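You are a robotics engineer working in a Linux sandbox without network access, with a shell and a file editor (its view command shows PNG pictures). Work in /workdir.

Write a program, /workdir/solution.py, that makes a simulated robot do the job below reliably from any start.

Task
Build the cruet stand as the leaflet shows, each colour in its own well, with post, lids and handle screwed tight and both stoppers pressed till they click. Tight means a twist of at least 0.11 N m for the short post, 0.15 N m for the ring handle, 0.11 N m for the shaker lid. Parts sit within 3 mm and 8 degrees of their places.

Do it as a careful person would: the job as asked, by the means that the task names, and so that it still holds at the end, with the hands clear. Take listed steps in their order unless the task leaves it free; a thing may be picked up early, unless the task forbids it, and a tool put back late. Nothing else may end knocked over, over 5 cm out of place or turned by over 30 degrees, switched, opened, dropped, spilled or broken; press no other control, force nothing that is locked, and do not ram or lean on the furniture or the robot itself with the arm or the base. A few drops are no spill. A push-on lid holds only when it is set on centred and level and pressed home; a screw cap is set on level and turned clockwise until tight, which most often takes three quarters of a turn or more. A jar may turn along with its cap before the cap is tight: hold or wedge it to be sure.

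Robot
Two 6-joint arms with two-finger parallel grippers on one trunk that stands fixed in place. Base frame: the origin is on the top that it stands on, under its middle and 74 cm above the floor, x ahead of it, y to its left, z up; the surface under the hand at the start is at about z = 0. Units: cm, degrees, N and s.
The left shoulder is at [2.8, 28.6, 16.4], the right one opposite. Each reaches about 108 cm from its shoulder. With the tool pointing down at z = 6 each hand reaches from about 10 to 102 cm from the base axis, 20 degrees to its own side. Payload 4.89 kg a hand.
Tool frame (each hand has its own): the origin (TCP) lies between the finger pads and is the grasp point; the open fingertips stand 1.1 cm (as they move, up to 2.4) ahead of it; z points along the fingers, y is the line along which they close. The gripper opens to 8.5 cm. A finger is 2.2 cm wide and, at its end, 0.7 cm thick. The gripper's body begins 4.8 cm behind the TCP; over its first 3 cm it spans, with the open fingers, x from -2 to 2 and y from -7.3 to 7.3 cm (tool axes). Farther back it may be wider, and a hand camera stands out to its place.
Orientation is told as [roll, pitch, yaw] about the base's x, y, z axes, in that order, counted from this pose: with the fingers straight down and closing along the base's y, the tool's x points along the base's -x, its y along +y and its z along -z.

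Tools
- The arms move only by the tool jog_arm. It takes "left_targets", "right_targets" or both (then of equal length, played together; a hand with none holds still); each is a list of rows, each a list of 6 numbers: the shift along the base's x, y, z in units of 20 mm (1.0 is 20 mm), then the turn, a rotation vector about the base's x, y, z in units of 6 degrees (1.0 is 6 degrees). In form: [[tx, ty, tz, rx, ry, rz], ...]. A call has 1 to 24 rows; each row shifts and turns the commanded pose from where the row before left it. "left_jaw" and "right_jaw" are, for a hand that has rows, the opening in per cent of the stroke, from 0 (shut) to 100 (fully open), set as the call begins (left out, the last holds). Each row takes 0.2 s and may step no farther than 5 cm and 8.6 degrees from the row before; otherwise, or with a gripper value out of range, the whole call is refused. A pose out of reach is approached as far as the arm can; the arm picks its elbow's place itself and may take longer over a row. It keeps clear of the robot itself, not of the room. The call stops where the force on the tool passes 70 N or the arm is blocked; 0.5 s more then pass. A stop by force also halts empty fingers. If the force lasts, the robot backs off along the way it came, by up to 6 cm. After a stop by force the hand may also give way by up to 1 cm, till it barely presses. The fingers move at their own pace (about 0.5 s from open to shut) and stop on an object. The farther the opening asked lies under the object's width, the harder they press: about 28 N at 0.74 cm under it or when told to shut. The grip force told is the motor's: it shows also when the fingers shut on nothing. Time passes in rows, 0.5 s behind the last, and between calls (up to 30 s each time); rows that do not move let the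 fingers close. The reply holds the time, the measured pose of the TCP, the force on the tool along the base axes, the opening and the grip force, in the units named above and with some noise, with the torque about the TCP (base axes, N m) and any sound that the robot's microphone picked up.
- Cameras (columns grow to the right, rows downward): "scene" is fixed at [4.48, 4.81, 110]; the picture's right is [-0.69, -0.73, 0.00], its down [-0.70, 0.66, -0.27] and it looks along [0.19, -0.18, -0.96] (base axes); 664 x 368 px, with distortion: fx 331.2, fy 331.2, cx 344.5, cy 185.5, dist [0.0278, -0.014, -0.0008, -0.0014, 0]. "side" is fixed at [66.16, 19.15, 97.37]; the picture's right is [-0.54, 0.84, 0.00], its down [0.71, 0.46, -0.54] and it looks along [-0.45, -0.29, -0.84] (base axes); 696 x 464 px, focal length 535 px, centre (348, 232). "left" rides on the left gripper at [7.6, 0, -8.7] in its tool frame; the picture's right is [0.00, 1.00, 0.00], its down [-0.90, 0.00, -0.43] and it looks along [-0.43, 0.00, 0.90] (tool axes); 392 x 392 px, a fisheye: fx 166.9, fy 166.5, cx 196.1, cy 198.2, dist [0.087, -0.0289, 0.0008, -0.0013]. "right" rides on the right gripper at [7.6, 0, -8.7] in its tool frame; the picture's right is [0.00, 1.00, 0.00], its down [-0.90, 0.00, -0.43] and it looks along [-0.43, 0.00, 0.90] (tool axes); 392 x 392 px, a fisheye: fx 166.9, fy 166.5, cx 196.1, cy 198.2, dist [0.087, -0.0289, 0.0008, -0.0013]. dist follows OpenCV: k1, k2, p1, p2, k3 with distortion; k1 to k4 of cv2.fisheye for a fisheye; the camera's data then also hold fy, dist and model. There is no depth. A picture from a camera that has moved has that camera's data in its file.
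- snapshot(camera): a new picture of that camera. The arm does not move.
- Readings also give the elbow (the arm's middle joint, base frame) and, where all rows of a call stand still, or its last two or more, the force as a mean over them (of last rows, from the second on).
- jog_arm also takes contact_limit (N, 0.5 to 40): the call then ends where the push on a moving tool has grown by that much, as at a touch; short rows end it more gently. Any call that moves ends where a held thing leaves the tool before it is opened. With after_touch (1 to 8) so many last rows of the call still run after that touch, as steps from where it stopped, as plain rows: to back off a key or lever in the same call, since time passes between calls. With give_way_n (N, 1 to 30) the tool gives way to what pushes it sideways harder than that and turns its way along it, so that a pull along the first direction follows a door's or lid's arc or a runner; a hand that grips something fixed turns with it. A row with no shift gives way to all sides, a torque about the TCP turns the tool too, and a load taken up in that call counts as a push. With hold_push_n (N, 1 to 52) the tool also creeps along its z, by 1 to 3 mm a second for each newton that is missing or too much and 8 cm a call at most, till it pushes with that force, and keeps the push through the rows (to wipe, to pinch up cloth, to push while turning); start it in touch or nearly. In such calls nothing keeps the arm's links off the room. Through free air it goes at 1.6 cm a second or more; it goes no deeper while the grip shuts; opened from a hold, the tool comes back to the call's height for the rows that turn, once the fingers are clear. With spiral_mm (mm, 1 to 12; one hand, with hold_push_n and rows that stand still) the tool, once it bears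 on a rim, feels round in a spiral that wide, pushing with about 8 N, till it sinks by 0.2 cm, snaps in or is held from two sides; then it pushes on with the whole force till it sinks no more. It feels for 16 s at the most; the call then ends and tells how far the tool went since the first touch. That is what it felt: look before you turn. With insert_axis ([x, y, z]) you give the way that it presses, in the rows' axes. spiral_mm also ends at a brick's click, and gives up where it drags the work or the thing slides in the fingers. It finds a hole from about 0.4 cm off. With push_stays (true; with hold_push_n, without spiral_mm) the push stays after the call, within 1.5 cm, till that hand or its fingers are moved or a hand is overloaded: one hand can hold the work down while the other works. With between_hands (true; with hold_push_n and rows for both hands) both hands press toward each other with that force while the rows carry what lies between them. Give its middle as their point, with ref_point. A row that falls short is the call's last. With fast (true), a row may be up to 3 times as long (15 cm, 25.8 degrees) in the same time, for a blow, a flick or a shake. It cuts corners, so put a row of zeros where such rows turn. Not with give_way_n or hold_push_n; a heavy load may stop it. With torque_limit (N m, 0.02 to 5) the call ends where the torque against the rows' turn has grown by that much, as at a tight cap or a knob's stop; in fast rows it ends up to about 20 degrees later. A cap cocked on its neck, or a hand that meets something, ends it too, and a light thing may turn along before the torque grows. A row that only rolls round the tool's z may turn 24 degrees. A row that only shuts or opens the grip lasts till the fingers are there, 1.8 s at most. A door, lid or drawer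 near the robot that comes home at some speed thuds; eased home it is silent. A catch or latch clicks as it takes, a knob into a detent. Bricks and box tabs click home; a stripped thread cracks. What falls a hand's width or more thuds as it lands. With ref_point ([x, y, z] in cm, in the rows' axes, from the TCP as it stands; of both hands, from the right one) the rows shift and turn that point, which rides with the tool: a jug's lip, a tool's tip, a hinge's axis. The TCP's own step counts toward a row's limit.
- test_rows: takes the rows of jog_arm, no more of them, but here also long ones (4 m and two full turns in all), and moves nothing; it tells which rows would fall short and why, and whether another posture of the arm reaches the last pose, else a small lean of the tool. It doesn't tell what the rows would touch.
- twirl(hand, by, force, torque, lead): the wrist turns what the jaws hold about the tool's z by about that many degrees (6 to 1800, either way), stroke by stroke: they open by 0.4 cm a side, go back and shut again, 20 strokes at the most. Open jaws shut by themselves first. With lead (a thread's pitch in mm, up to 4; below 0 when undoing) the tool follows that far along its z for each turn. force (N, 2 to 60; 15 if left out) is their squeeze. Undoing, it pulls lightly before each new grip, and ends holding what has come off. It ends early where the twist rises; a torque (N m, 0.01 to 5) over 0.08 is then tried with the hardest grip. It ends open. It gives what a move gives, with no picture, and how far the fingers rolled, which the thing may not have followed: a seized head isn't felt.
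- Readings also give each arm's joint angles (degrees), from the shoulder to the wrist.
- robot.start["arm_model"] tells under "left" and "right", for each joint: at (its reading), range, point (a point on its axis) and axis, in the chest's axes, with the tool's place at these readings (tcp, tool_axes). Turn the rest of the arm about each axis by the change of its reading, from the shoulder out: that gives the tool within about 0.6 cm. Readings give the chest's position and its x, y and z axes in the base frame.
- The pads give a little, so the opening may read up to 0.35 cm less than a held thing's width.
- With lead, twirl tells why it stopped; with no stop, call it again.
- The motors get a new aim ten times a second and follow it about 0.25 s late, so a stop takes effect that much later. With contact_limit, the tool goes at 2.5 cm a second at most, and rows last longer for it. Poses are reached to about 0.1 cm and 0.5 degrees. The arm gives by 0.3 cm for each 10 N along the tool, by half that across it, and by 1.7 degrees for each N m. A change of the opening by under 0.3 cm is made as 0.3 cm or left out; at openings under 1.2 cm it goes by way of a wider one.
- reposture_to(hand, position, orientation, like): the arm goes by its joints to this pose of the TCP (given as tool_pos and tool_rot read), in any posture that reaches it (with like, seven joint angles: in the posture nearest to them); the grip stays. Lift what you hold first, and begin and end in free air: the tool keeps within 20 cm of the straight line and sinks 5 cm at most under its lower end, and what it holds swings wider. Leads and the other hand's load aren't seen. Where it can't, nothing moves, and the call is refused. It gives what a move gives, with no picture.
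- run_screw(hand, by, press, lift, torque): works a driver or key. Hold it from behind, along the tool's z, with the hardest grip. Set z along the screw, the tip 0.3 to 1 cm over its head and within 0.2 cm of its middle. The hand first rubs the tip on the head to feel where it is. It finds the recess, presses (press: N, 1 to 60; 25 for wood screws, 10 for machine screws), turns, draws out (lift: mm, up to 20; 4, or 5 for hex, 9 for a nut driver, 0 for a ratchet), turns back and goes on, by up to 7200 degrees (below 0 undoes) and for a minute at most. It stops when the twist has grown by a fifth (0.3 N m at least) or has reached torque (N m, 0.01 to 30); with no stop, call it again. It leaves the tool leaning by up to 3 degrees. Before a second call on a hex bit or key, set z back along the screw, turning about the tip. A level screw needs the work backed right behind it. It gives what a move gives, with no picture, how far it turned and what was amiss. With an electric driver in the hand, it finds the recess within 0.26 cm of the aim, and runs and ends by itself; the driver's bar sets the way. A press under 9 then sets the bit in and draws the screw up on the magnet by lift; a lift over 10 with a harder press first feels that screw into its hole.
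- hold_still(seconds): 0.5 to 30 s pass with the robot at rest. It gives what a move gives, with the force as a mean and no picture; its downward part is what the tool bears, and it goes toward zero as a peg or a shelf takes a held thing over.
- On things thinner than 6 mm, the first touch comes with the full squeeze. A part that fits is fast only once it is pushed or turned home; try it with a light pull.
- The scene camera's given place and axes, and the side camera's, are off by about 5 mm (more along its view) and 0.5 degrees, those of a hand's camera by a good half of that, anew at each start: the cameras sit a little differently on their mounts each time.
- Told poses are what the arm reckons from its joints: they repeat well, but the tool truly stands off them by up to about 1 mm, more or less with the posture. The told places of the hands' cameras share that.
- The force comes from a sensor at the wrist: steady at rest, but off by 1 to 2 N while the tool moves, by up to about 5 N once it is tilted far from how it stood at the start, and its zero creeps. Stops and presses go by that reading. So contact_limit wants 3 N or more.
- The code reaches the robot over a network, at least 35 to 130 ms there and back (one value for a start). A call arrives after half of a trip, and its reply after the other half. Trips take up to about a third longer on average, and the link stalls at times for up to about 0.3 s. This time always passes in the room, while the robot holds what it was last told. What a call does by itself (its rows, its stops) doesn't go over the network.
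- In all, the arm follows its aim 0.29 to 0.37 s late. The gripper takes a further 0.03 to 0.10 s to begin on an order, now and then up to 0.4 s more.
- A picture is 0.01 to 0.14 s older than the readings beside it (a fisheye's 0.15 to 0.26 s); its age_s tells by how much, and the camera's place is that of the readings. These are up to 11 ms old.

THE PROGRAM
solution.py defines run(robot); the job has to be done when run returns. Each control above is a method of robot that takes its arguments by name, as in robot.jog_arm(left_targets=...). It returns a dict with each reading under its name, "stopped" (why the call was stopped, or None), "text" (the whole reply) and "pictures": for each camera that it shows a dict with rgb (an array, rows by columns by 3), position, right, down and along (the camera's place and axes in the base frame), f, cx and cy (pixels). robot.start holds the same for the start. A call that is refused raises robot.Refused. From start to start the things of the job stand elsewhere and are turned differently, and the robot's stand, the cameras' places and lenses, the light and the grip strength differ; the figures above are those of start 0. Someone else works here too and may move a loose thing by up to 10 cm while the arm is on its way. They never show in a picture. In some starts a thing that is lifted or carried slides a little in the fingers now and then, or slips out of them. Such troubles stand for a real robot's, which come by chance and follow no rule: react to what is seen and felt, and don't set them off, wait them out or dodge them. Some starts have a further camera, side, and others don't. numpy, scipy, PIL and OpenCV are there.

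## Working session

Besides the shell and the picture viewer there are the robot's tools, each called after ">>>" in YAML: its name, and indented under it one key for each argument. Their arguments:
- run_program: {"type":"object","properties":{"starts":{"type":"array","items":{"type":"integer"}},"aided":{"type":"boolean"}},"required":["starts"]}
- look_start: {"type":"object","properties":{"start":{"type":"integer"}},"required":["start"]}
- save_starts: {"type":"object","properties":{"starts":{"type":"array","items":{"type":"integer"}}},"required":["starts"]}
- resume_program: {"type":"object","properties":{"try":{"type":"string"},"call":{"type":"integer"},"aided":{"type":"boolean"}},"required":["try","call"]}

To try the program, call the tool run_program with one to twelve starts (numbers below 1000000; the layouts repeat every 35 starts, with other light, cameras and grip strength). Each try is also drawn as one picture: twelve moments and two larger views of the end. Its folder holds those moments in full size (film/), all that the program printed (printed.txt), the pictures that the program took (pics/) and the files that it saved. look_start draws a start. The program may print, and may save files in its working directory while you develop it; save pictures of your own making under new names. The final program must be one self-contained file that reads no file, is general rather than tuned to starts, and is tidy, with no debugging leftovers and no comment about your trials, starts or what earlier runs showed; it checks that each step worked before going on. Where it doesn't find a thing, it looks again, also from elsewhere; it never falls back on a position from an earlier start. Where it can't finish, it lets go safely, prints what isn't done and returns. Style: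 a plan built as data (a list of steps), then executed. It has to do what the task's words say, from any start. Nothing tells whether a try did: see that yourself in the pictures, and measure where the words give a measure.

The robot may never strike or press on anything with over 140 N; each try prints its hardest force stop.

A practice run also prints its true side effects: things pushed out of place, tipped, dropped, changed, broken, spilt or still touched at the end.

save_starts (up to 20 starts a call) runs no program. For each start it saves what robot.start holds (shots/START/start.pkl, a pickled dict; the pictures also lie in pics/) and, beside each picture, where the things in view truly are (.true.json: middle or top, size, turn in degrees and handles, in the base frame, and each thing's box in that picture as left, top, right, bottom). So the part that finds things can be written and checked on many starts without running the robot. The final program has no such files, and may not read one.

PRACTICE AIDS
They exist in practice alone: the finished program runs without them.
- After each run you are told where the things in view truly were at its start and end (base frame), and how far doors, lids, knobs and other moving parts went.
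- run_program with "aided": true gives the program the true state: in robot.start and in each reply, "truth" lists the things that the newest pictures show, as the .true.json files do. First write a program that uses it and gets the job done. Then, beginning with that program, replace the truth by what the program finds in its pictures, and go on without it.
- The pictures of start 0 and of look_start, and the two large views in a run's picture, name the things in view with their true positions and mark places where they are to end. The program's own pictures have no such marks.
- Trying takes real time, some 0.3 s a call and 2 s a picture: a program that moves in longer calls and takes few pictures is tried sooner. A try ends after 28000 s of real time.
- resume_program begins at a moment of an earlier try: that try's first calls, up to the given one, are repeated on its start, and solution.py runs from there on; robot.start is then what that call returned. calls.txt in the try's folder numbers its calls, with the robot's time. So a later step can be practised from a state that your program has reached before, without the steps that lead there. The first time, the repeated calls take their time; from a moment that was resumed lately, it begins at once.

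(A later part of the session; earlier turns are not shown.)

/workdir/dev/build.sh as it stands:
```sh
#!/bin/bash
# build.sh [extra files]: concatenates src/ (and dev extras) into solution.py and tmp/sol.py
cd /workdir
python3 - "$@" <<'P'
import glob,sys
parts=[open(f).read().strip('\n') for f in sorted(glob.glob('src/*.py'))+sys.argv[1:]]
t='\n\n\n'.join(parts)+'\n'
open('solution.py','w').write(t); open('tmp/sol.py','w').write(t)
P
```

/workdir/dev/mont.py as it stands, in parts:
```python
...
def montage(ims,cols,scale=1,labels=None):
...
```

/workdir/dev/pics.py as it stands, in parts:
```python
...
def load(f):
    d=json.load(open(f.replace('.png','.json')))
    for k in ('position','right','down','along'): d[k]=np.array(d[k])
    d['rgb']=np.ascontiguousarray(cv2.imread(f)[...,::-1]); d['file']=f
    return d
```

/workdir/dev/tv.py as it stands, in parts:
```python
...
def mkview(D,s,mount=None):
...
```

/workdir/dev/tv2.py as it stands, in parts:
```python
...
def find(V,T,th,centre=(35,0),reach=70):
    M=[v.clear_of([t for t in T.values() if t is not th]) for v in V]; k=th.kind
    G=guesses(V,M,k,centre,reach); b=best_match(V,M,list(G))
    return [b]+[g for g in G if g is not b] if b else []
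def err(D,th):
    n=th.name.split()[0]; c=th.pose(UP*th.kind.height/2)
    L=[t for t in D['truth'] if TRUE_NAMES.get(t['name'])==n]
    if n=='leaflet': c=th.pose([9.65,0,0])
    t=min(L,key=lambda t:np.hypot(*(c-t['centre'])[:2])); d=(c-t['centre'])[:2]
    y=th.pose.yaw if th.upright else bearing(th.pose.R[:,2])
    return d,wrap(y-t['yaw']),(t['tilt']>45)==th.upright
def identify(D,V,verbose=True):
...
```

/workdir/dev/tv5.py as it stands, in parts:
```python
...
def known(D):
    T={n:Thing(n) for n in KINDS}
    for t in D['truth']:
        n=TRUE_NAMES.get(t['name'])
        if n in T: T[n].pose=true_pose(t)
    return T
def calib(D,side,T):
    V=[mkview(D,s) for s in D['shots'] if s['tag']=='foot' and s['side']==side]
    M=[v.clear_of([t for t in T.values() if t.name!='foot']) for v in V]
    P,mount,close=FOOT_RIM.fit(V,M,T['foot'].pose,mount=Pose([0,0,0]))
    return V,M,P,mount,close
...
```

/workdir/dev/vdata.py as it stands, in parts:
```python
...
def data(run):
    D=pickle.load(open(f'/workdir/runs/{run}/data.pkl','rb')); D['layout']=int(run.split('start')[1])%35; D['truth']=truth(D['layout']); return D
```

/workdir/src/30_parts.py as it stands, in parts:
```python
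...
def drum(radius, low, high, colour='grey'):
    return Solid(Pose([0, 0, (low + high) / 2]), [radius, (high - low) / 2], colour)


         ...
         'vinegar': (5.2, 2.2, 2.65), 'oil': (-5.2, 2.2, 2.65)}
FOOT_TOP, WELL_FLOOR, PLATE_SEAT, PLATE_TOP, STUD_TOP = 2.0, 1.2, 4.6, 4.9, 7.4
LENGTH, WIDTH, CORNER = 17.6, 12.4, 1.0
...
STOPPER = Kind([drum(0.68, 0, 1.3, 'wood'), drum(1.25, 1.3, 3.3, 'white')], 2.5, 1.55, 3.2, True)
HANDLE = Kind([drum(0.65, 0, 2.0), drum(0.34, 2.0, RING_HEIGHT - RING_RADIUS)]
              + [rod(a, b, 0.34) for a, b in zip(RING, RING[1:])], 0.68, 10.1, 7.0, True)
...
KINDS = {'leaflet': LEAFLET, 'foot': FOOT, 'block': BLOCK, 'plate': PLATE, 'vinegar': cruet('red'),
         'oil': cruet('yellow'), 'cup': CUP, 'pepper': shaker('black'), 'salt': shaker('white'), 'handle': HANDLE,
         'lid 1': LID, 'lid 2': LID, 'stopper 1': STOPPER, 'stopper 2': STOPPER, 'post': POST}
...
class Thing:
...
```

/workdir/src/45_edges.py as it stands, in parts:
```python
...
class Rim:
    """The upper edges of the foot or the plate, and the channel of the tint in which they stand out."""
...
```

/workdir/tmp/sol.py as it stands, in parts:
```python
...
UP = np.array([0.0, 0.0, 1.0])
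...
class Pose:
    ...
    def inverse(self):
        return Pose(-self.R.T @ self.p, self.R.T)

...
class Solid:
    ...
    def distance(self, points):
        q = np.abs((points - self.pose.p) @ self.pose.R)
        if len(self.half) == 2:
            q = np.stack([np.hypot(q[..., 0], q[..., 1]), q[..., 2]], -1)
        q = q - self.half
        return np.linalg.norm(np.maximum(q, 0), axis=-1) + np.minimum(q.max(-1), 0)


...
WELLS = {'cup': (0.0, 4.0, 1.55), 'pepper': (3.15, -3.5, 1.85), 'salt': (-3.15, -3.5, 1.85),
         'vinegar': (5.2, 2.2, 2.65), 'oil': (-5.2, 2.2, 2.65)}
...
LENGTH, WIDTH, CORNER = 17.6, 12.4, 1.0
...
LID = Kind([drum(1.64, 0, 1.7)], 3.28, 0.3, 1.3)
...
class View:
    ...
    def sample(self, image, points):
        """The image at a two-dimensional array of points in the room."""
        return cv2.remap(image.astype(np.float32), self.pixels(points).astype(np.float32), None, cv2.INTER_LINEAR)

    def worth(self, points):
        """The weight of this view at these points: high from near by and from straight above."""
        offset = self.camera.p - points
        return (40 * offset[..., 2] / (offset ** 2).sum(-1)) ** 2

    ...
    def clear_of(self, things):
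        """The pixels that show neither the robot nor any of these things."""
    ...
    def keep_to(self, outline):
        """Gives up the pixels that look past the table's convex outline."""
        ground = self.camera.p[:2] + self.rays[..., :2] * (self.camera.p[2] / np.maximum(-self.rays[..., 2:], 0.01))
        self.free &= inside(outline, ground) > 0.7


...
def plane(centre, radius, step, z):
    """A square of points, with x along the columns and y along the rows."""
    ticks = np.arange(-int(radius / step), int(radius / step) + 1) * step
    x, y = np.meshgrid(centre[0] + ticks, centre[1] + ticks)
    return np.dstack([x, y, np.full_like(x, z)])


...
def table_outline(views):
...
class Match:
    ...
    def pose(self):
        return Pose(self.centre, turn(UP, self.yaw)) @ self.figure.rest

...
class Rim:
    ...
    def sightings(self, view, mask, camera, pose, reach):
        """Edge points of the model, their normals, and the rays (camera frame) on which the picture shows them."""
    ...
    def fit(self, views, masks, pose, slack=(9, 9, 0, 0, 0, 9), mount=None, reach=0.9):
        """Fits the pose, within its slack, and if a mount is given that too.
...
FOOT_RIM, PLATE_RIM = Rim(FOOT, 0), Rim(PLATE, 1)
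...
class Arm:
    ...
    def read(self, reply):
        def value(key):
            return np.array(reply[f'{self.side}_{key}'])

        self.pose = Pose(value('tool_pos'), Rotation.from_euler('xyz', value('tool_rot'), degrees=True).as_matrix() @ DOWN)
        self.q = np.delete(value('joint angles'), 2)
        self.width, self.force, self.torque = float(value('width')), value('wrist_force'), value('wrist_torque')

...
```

```bash
cd /workdir/dev && cat > tv6.py <<'P'
from tv5 import *
import cam
acc={}; means={}
for run in RUNS:
    D=data(run); T=known(D); ALL=[]
    for side in ('left','right'):
        V,M,P,mount,close=calib(D,side,T)
        for s in D['shots']:
            if s['side']!=side or s['tag']=='first': continue
            w=mkview(D,s,mount); ALL.append(w)
            if s['tag']=='plate':
                m=w.clear_of([t for t in T.values() if t.name!='plate']); Q=PLATE_RIM.fit([w],[m],T['plate'].pose)[0]
                p,n,r=PLATE_RIM.sightings(w,m,w.camera,Q,.3); e=Q.inverse()@w.camera; r=r@e.R.T; h=e.p+r*((p[:,2]-e.p[2])/r[:,2])[:,None]; g=((h-p)*n).sum(1)
                for k,(x,y,rr) in WELLS.items():
                    i=np.abs(np.hypot(p[:,0]-x,p[:,1]-y)-rr)<.01; acc.setdefault(k,[]).extend(np.c_[n[i,:2],np.ones(i.sum()),g[i]])
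                for k,ax_,val in (('L',0,LENGTH/2),('W',1,WIDTH/2)):
                    i=np.abs(np.abs(p[:,ax_])-val)<1e-6; acc.setdefault(k,[]).extend(np.c_[n[i,:2],np.ones(i.sum()),g[i]])
    O=table_outline(ALL)
    for v in ALL: v.keep_to(O)
    T,out=identify(D,ALL,False); print(run,out,'maxerr',max((np.hypot(*err(D,t)[0]).round(2),t.name) for t in T.values() if t.name!='leaflet'))
    for th in T.values():
        if th.kind.width==0 or th.name=='plate': continue
        c=th.pose(UP*th.kind.height/2) if not th.upright else th.pose(UP*.8)
        if th.upright and th.kind is not LID: continue
        for v in ALL:
            if v.worth(c)>1.2 and v.sample(v.free,plane(c,2,1,c[2])).min()>.9:
                u=th.pose.R[:,2] if not th.upright else np.array([1.,0,0]); L=16 if th.kind.height>6 else 8
                pts=c+np.linspace(-L/2,L/2,L*40+1)[None,:,None]*u+np.linspace(3,-3,241)[:,None,None]*np.cross(UP,u)
                means.setdefault(th.name.split()[0],[]).append((v.sample(v.rgb[...,::-1],pts),v.sample(1-v.maps['mat'],pts),th))
for k,a in acc.items():
    a=np.array(a); print(k,np.linalg.lstsq(a[:,:3],a[:,3],rcond=None)[0].round(3),a[:,3].std().round(3))
ims=[]
for k,L in means.items():
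    th=L[0][2]; a=np.median([x[0] for x in L],0).astype(np.uint8); b=cv2.cvtColor((np.mean([x[1] for x in L],0)*255).astype(np.uint8),cv2.COLOR_GRAY2BGR)
    W=a.shape[1]; g=np.dstack(np.meshgrid((np.arange(W)-W//2)/40,np.linspace(3,-3,241)))
    pts=np.dstack([g[...,1],0*g[...,0],g[...,0]+th.kind.height/2]) if k!='lid' else np.dstack([g,0*g[...,0]+.8])
    ins=(np.min([s.distance(pts) for s in th.kind.solids],0)<0); edge=ins^ndimage.binary_erosion(ins)
    b[edge]=(0,0,255); b[-8:,::40]=(0,255,255); ims.append(np.hstack([a,b])); print(k,len(L))
big=[i for i in ims if i.shape[1]>700]; small=[i for i in ims if i.shape[1]<700]
cv2.imwrite('/workdir/tmp/m.png',np.vstack([montage(big,1)[:,:1282],montage(small,2)[:,:1282]]))
P
python3 tv6.py
```

```text
028_start41 [] maxerr (np.float64(0.36), 'oil')
029_start57 [] maxerr (np.float64(0.39), 'handle')
030_start36 [] maxerr (np.float64(0.35), 'pepper')
030_start37 ['leaflet: BAD [-0.22 -1.67] y91 g207.4 q0.98 s0.64 alt0.0'] maxerr (np.float64(0.23), 'stopper 2')
030_start39 ['leaflet: BAD [-0.52 -3.43] y90 g172.3 q0.94 s0.55 alt0.0', 'handle: BAD [16.66 22.93] y43 g13.0 q1.56 s0.60 alt5.9', 'lid 1: BAD [40.65  3.23] y58 g7.4 q0.98 s0.59 alt7.0', 'stopper 2: BAD [-9.08 10.9 ] y-148 g5.3 q0.62 s1.00 alt5.3'] maxerr (np.float64(40.78), 'lid 1')
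030_start43 ['cup: BAD [1.42 1.07] y-167 g4.5 q0.93 s0.24 alt4.1'] maxerr (np.float64(1.79), 'cup')
030_start45 ['leaflet: BAD [-0.22  1.86] y90 g187.5 q0.97 s0.58 alt129.4'] maxerr (np.float64(0.23), 'pepper')
030_start66 [] maxerr (np.float64(0.33), 'vinegar')
cup [-0.    0.08  0.1 ] 0.078
pepper [ 0.02 -0.07  0.11] 0.079
salt [-0.02 -0.06  0.11] 0.076
vinegar [ 0.06 -0.01  0.11] 0.074
oil [-0.06 -0.    0.1 ] 0.077
L [ 0.    0.   -0.02] 0.07
W [-0.    0.    0.01] 0.054
handle 7
lid 20
stopper 22
post 24
oil 2
salt 4
cup 2
```

View /workdir/tmp/m.png

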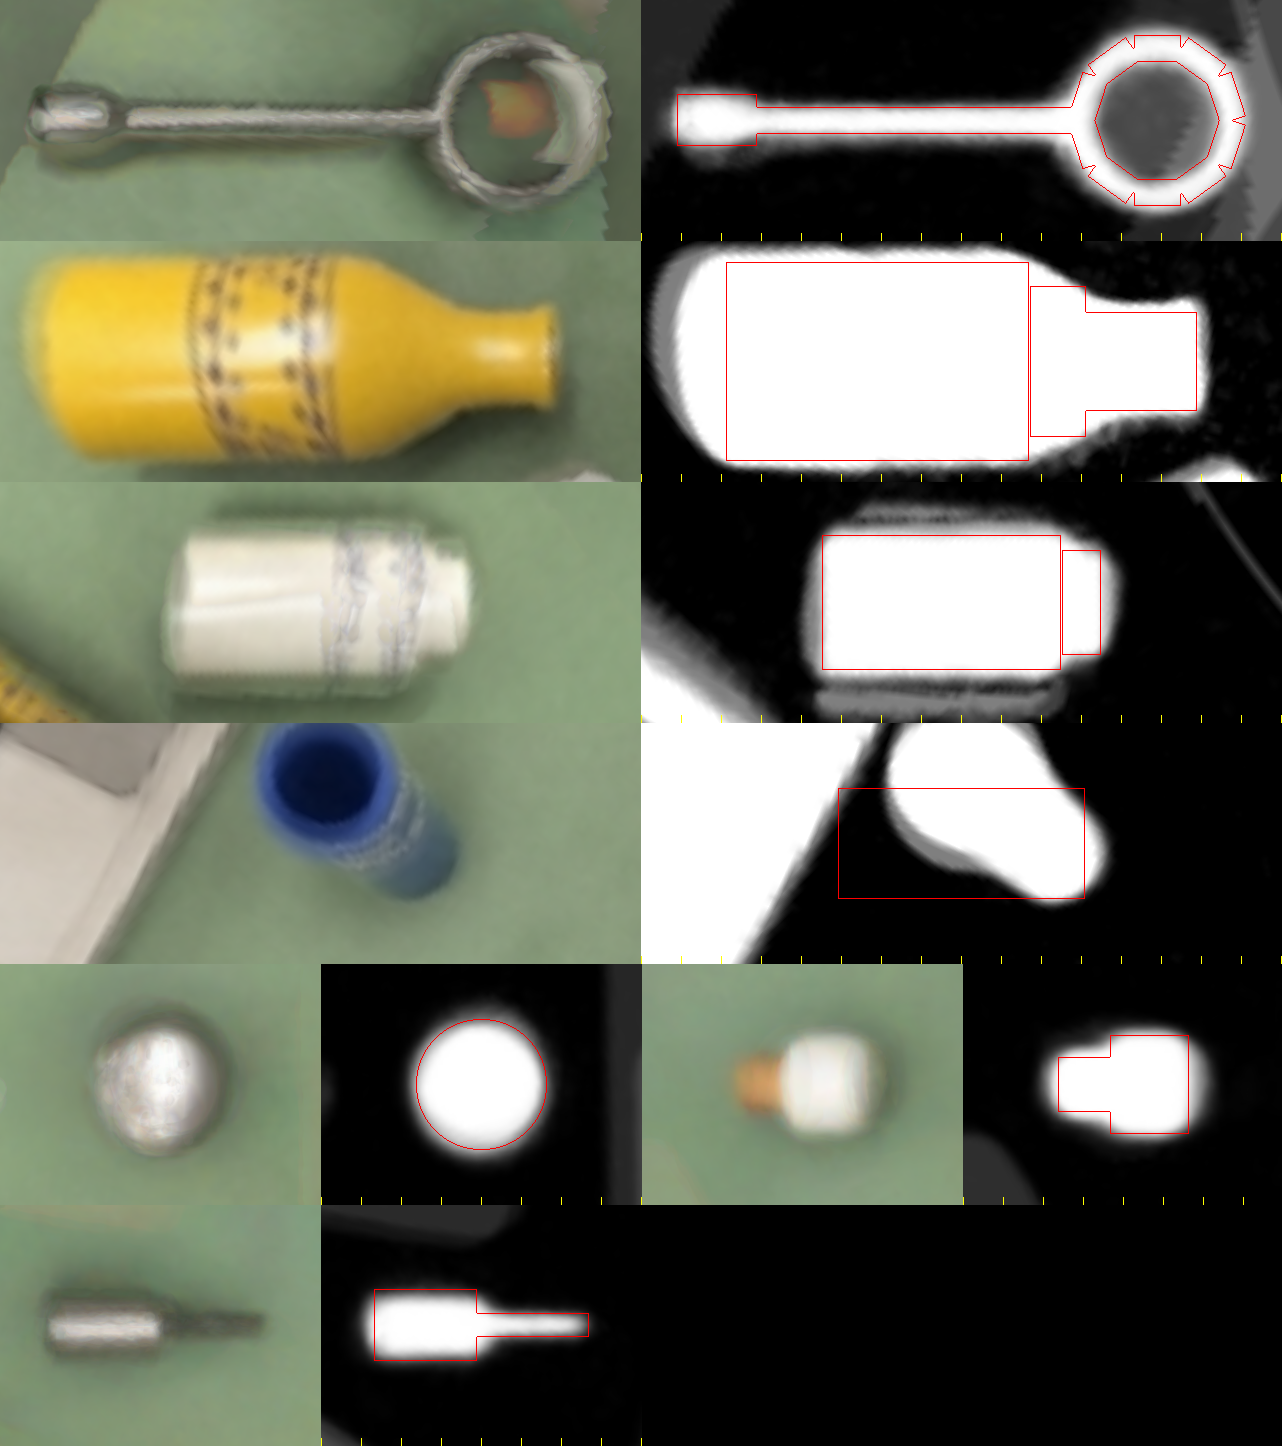

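```bash
cd /workdir
python3 - <<'P'
s=open('/workdir/src/30_parts.py').read()
a=s.index("WELLS = "); b=s.index("FOOT_TOP, WELL_FLOOR")
s=s[:a]+"""WELLS = {'cup': (0.0, 4.1, 1.48), 'pepper': (3.18, -3.58, 1.78), 'salt': (-3.18, -3.58, 1.78),
         'vinegar': (5.28, 2.2, 2.58), 'oil': (-5.28, 2.2, 2.58)}
"""+s[b:]
s=s.replace("drum(0.65, 0, 2.0), drum(0.34, 2.0,","drum(0.65, 0, 2.2), drum(0.32, 2.2,")
open('/workdir/src/30_parts.py','w').write(s)
P
cat > dev/tv7.py <<'P'
from tv2 import *
np.set_printoptions(precision=2,suppress=True)
for run in RUNS:
    D=data(run)
    V=[mkview(D,s) for s in D['shots'] if s['tag'] in('first',)]
    O=table_outline(V)
    for v in V: v.keep_to(O)
    T={n:Thing(n) for n in KINDS}; out=[]
    for n in ('leaflet','foot','block','vinegar','oil'):
        R=find(V,T,T[n]); T[n].pose=R[0].pose; d,dy,bad=err(D,T[n])
        out.append(f"{n}:{'BAD' if bad or np.hypot(*d)>1 else ''} {np.hypot(*d):.1f} g{R[0].gain:.0f} q{R[0].quality:.2f} s{R[0].seen:.2f}")
    print(run[4:],O[:,0].max(),'; '.join(out))
P
dev/build.sh && cd dev && python3 tv7.py; python3 -c "
import pickle;S=pickle.load(open('/workdir/shots/0/start.pkl','rb'));print(S['arm_model']['left']['range'],S['arm_model']['right']['range'])"
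```

```text
start41 67.0 leaflet: 0.5 g257 q0.96 s0.85; foot: 0.3 g207 q0.93 s0.96; block: 0.1 g101 q1.04 s1.00; vinegar: 0.1 g39 q0.90 s0.89; oil: 0.3 g28 q0.91 s0.53
start57 77.0 leaflet: 0.8 g202 q0.91 s0.76; foot: 0.1 g198 q0.96 s0.94; block: 0.0 g85 q1.05 s0.81; vinegar: 0.4 g34 q0.92 s0.67; oil: 0.4 g46 q0.94 s0.96
start36 82.0 leaflet: 0.6 g244 q0.96 s0.82; foot: 0.3 g175 q0.87 s0.87; block: 0.0 g91 q1.04 s0.90; vinegar: 0.2 g23 q0.71 s0.94; oil: 0.4 g49 q0.89 s0.98
start37 82.0 leaflet: 0.5 g198 q0.95 s0.69; foot: 0.3 g168 q0.86 s0.85; block: 0.4 g91 q1.03 s0.88; vinegar: 0.3 g27 q0.91 s0.92; oil: 0.2 g41 q1.01 s1.00
start39 82.0 leaflet: 0.3 g228 q0.95 s0.78; foot: 0.4 g185 q0.98 s0.85; block: 0.3 g93 q1.06 s0.87; vinegar: 0.4 g29 q0.80 s0.98; oil: 0.7 g46 q1.06 s0.84
start43 82.0 leaflet: 0.7 g220 q0.91 s0.78; foot: 0.2 g190 q0.97 s0.87; block: 0.4 g89 q1.03 s0.87; vinegar: 0.4 g26 q0.82 s0.92; oil: 0.3 g35 q0.92 s0.98
start45 82.0 leaflet: 0.7 g193 q0.92 s0.69; foot: 0.3 g204 q0.89 s1.00; block: 0.5 g97 q1.05 s0.98; vinegar: 0.4 g27 q0.78 s0.97; oil: 0.5 g43 q0.83 s1.00
start66 77.0 leaflet: 0.6 g245 q0.94 s0.84; foot: 0.1 g199 q0.96 s0.92; block: 0.5 g79 q1.03 s0.83; vinegar: 0.3 g23 q0.79 s0.83; oil: 0.1 g40 q1.06 s0.94
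[[-170.0, 170.0], [-95.0, 112.0], [0.0, 0.0], [2.0, 164.0], [-66.0, 273.0], [-170.0, 170.0], [-175.0, 175.0]] [[-170.0, 170.0], [-95.0, 112.0], [0.0, 0.0], [2.0, 164.0], [-66.0, 273.0], [-170.0, 170.0], [-175.0, 175.0]]
```

```bash
cd /workdir && cat dev/x1.py dev/x4.py; sed -n 1,73p dev/exp0.py | tail -45; ls runs | tr '\n' ' '
```

```text
def run(robot):
    import time,pickle
    robot.start['arm_model']=pickle.load(open('/workdir/shots/0/start.pkl','rb'))['arm_model'] if 'arm_model' not in robot.start else robot.start['arm_model']
    B=Builder(robot); c=B.cell; B.eyes.survey(); T=c.things
    for name,cr in (('stopper 1','vinegar'),('stopper 2','oil')):
        s=T[name]; print(tl(s)); t0=time.time()
        places=[Pose(at_height(T[cr].pose.p,12),turn(UP,y)) for y in YAWS]
        B.move_aside(s); print('aside',tl(s),time.time()-t0)
        arm=B.fetch(s,places); st(arm,'held'); print(arm.hold.p)
        place=B.carry(arm,places,3); B.eyes.look([arm.side]); print(tl(s),tl(T[cr]))
        offs=[0.35,0.25,0.15,0.0] if cr=='vinegar' else [0.0]
        for o in offs:
            g=arm.tool_for(Pose(at_height(T[cr].pose.p,13.4)+[o,0,0],place.R)); arm.go(g.shifted(UP*1)); arm.settle(g)
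            r=arm.touch(2.0,pace=.15); print(o,r,arm.load_pose.p.round(2),arm.force); B.eyes.look([arm.side]); print('  ',tl(s),tl(T[cr]))
            if o: arm.shift(UP*1.5)
        if cr=='oil':
            B.let_go(arm); arm.shift(UP*4); B.eyes.look([arm.side]); print('  ',tl(s)); arm.grip(0); arm.touch(4)
        for i in range(10):
            r=c.call('jog_arm',**arm.rows([(-UP*.2,np.zeros(3))])); print(arm.pose.p[2],arm.force[2],extra(r))
            if arm.force[2]>38 or r['stopped']: break
        if arm.load: arm.shift(UP*.03*arm.force[2]); B.let_go(arm)
        arm.shift(UP*6); B.eyes.look([arm.side]); print('  ',tl(s))
def run(robot):
    import time,pickle
    robot.start['arm_model']=pickle.load(open('/workdir/shots/0/start.pkl','rb'))['arm_model'] if 'arm_model' not in robot.start else robot.start['arm_model']
    B=Builder(robot); c=B.cell; B.eyes.survey(); T=c.things; h=T['handle']; arm=c.arms[0]; st(arm)
    def rd(tag,r=None):
        B.eyes.look([arm.side]); print(tag,round(arm.pose.p[2],2),'Fz',arm.force[2],'Tz',arm.torque[2],'w',arm.width,'q6',arm.q[5],h.true['centre'][2],h.true['yaw'],h.true['tilt'],'ft',T['foot'].true['yaw'],T['plate'].true['yaw'],[l for l in c.heard.split('\n') if 'heard' in l or 'stopped' in l]); c.heard=''
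    rd('')
    for i in range(8): arm.roll(2,pace=2); rd('  more')
    arm.shift(-UP*.3); rd('press')
    for i in range(6): arm.roll(2,pace=2); rd('  more')
    arm.grip(5.8); rd('end'); arm.grip(0)
    for i in range(10): arm.roll(-3,pace=2); rd('  back')
        if tag or s.last['stopped']: s.log(tag or 'STOP')
        return s.last
    def move(s,p,R=None,jaw=None,step=4.5,tag=None,still=0,again=True,**kw):
        if R is None: R=s.cR
        d=np.array(p,float)-s.cp; w=Rot.from_matrix(R@s.cR.T).as_rotvec(degrees=True)
        n=max(1,int(np.ceil(max(np.linalg.norm(d)/step,np.linalg.norm(w)/8.4))))
        rows=[list(d/n/2)+list(w/n/6)]*n+[Z]*still
        while rows:
            s.jog(rows[:24],jaw,tag if len(rows)<=24 else None,**kw); rows=rows[24:]
            if s.last['stopped']: return
        e=np.linalg.norm(s.p-p); a=np.degrees(Rot.from_matrix(R@s.R.T).magnitude())
        if (e>.22 or a>1.3) and not kw:
            s.sync()
            if again: s.move(p,R,tag=tag,still=still,again=False)
            else: s.log('SHORT %s'%np.round(p,1))
    def by(s,d,**kw): s.move(s.cp+np.array(d,float),**kw)
    def over(s,p,R=None,h=22,jaw=None,**kw):
        if s.cp[2]<h-.1: s.move([s.cp[0],s.cp[1],h])
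        s.move([p[0],p[1],max(h,p[2])],R,jaw=jaw); s.move(p,R,**kw)
    def jaw(s,w,tag=None): s.jog([Z]*2,w,tag)
    def touch(s,d,lim=4,tag='touch',step=.15): s.by([0,0,-d],step=max(step,d/24),contact_limit=lim,tag=tag)
    def roll(s,deg,step=20,tag=None,lead=0,**kw):
        n=int(np.ceil(abs(deg)/step)); z=s.cR[:,2]
        s.jog([list(z*lead*deg/360/n/2)+list(z*deg/n/6)]*n,tag=tag,**kw)
    def still(s,n=3,tag=None): s.jog([Z]*n,tag=tag)
    def snap(s,c=None):
        r=s.r.snapshot(camera=c or s.h); s.truth=r.get('truth'); return r['pictures'][c or s.h]
    def show(s,*names,c='side'):
        s.snap(c)
        for t in s.truth:
            if any(n in t['name'] for n in names): print('   ',t['name'][-8:],t['centre'],t['yaw'],t['tilt'],t['foot_top_z'])
    def call(s,name,tag=None,**kw):
        s.take(getattr(s.r,name)(hand=s.h,**kw)); s.sync(); s.log(tag or name)
def get(h,name,k=0,c='scene'):
    for cam in (c,'side','left','right'):
        h.snap(cam); L=[t for t in h.truth if name in t['name']]
        if len(L)>k: return L[k]
def well(h,x,y):
    f=get(h,'foot'); return np.array([*f['centre'][:2],0])+Rz(f['yaw'])@np.array([x,y,0])
def pick(h,name,z,w,yaw,k=0,H=22,double=True):
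    t=get(h,name,k); c=t['centre']
    h.over([c[0],c[1],max(z+6,t['foot_top_z'][1]+4)],tool(yaw+(90 if double else 0)),h=H,jaw=w+1.6)
    t=get(h,name,k); c=t['centre']; h.move([c[0],c[1],h.cp[2]]); h.move([c[0],c[1],z]); h.jaw(0)
    if double: h.jaw(w+1.2); h.roll(90); h.jaw(0)
    h.still(2,tag='grip '+name); h.move([c[0],c[1],H]); return t
003_start0 004_start0 005_start0 006_start0 007_start0 008_start0 009_start0 010_start0 011_start0 012_start0 013_start0 014_start0 015_start0 016_start0 017_start0 018_start0 019_start0 020_start0 021_start0 022_start0 023_start0 024_start0 025_start0 026_start0 027_start0 028_start36 028_start37 028_start39 028_start41 028_start43 028_start45 028_start57 028_start66 029_start57 030_start36 030_start37 030_start39 030_start43 030_start45 030_start66 
```

```bash
cd /workdir && cat dev/x3.py; cat runs/026_start0/printed.txt | cut -c1-150 | tail -22; head -5 runs/029_start57/calls.txt; for r in 016 017; do cut -c1-170 runs/${r}_start0/printed.txt | tail -14; done
```

```text
def run(robot):
    import time,pickle
    robot.start['arm_model']=pickle.load(open('/workdir/shots/0/start.pkl','rb'))['arm_model'] if 'arm_model' not in robot.start else robot.start['arm_model']
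    B=Builder(robot); c=B.cell; B.eyes.survey(); T=c.things; h=T['handle']; arm=c.arms[0]; st(arm)
    def rd(tag,r=None):
        B.eyes.look([arm.side]); print(tag,round(arm.pose.p[2],2),'Fz',arm.force[2],'Tz',arm.torque[2],'w',arm.width,'q6',arm.q[5],h.true['centre'][2],h.true['yaw'],h.true['tilt'],'ft',T['foot'].true['yaw'],T['plate'].true['yaw'],[l for l in c.heard.split('\n') if 'heard' in l or 'stopped' in l]); c.heard=''
    z0=arm.pose.p[2]; xy=at_height(T['foot'].pose.p,0)
    for k in range(8):
        arm.grip(5.8); print('open',end=' '); rd('')
        back=-180
        s=1 if arm.side=='right' else -1
        if abs(arm.q[5]+s*back)<172: arm.roll(back)
        else: print('noback')
        arm.go(Pose(at_height(xy,z0-k*0.06),tool_axes(bearing(-arm.pose.R[:,0]))),rest=1); arm.grip(0); arm.shift(-UP*.15,rest=1); rd('press')
        for j in range(2 if k<4 else 6):
            r=arm.roll(90 if k<4 else 30,pace=10 if k<4 else 5,sink=.03 if k<4 else .01,torque_limit=.2); rd(f' {r}')
            if r: 
                for i in range(4): arm.roll(4,pace=2); rd('  more')
                arm.grip(5.8); rd('end'); return
        arm.shift(UP*.1)
press 18.96 Fz 5.1 Tz 0.02 w 0.72 q6 4.5 13.7 136.0 0 ft -88.0 -88.0 []
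 False 18.95 Fz 4.9 Tz 0.01 w 0.72 q6 -25.7 13.7 106.0 0 ft -88.0 -88.0 []
 False 18.94 Fz 4.9 Tz 0.01 w 0.72 q6 -55.6 13.7 76.0 0 ft -88.0 -88.0 []
 False 18.93 Fz 5.0 Tz 0.01 w 0.68 q6 -85.6 13.7 46.0 0 ft -88.0 -88.0 []
 False 18.93 Fz 3.0 Tz 0.01 w 0.68 q6 -115.7 13.7 16.0 0 ft -88.0 -88.0 []
 False 18.92 Fz 3.1 Tz 0.01 w 0.68 q6 -145.8 13.7 -14.0 0 ft -88.0 -88.0 []
 False 18.91 Fz 2.9 Tz 0.03 w 0.68 q6 -175.2 13.7 -44.0 0 ft -88.0 -88.0 []
open  18.92 Fz 0.3 Tz -0.01 w 5.8 q6 -175.2 13.7 -44.0 0 ft -88.0 -88.0 []
press 18.87 Fz 4.9 Tz 0.03 w 0.72 q6 4.4 13.7 -44.0 0 ft -88.0 -88.0 []
Traceback (most recent call last):
  File "solution.py", line 863, in run
    r=arm.roll(90 if k<4 else 30,pace=10 if k<4 else 5,sink=.03 if k<4 else .01,torque_limit=.2); rd(f' {r}')
  File "solution.py", line 414, in roll
    return self.jog([(z * sink / n, z * deg / n)] * n, **options)
           ~~~~~~~~^^^^^^^^^^^^^^^^^^^^^^^^^^^^^^^^^^^^^^^^^^^^^^
  File "solution.py", line 396, in jog
    raise Trouble(f'the {self.side} arm stopped: {why or "out of reach"}')
<run_path>.Trouble: the left arm stopped: stopped in row 6 (left hand): the torque grew by the amount asked; the commanded pose is now the measured on
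1 1.1 s jog_arm
2 2.0 s jog_arm
3 2.2 s test_rows
4 5.3 s jog_arm
5 6.4 s jog_arm
r45 7.0 11.29 1.4 F [-6.  5. 45.] Tz 0.05 salt -5.0 lid [(-170.0, 8.0, 1)] []
r45 0.3 11.29 1.36 F [-7.  4. 44.] Tz 0.1 salt -6.0 lid [(-176.0, 8.0, 1)] []
r45 -6.9 11.28 1.36 F [-6.  3. 44.] Tz 0.13 salt -7.0 lid [(177.0, 8.0, 1)] []
r45 -13.7 11.28 1.36 F [-6.  4. 46.] Tz 0.16 salt -11.0 lid [(173.0, 8.0, 1)] []
r45 -20.6 11.28 1.36 F [-6.  4. 46.] Tz 0.16 salt -15.0 lid [(169.0, 8.0, 1)] []
r45 -27.6 11.28 1.32 F [-6.  3. 46.] Tz 0.22 salt -19.0 lid [(165.0, 8.0, 1)] []
r45 -34.6 11.28 1.32 F [-7.  3. 45.] Tz 0.19 salt -22.0 lid [(162.0, 8.0, 1)] []
r45 -41.5 11.27 1.36 F [-6.  3. 45.] Tz 0.17 salt -24.0 lid [(160.0, 8.0, 1)] []
r45 -48.8 11.27 1.4 F [-5.  4. 45.] Tz 0.14 salt -27.0 lid [(157.0, 8.0, 1)] []
STOP [28.46, -5.06, 11.32] [0.1, 0.4, -55.2] F [0.1, -0.1, 2.9] T [-0.03, 0.03, -0.01] w 1.36 0.0 q7 -5.5 stopped in row 2 (left hand): the held thing left the tool
r45 -55.2 11.32 1.36 F [ 0. -0.  3.] Tz -0.01 salt -29.0 lid [(155.0, 8.1, 0)] ['stopped in row 2 (left hand): the held thing left the tool; ']
r45 -62.1 11.27 1.44 F [-4.  4. 31.] Tz 0.14 salt -31.0 lid [(153.0, 8.0, 1)] []
r45 -69.3 11.17 2.52 F [-4.  3. 38.] Tz -0.03 salt -33.0 lid [(151.0, 8.0, 0)] []
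r45 -76.5 11.28 1.4 F [-6.  2. 47.] Tz 0.04 salt -35.0 lid [(149.0, 8.0, 0)] []
r -9.7 10.2 F [-1. -0.  0.] Tz 0.22 L -0.22 salt -2.0 rel [187.0] []
r -12.6 10.2 F [-0. -0. -1.] Tz 0.25 L -0.28 salt -2.0 rel [184.0] []
r -15.1 10.19 F [-0. -1. -0.] Tz 0.44 L -0.47 salt -3.0 rel [184.0] []
r -18.6 10.2 F [ 1. -4. -0.] Tz 0.33 L -0.38 salt -3.0 rel [184.0] []
r -21.1 10.21 F [-0. -3. -0.] Tz 0.31 L -0.36 salt -3.0 rel [184.0] []
r -24.5 10.22 F [-1. -2. -0.] Tz 0.26 L -0.32 salt -2.0 rel [184.0] []
r -27.7 10.2 F [-1.  0. -1.] Tz 0.12 L -0.17 salt -2.0 rel [184.0] []
r -30.4 10.21 F [-0. -1. -0.] Tz 0.25 L -0.25 salt -2.0 rel [184.0] []
r -33.3 10.21 F [-0. -1. -0.] Tz 0.36 L -0.35 salt -3.0 rel [184.0] []
r -36.4 10.2 F [-1. -3.  0.] Tz 0.43 L -0.43 salt -3.0 rel [184.0] []
r -39.4 10.21 F [-1. -3.  0.] Tz 0.39 L -0.4 salt -3.0 rel [184.0] []
r -42.4 10.21 F [-2. -2.  0.] Tz 0.31 L -0.31 salt -3.0 rel [184.0] []
r -45.6 10.21 F [-2. -3.  1.] Tz 0.27 L -0.25 salt -3.0 rel [184.0] []
r -48.8 10.21 F [-1. -0. -1.] Tz 0.23 L -0.19 salt -3.0 rel [184.0] []
```

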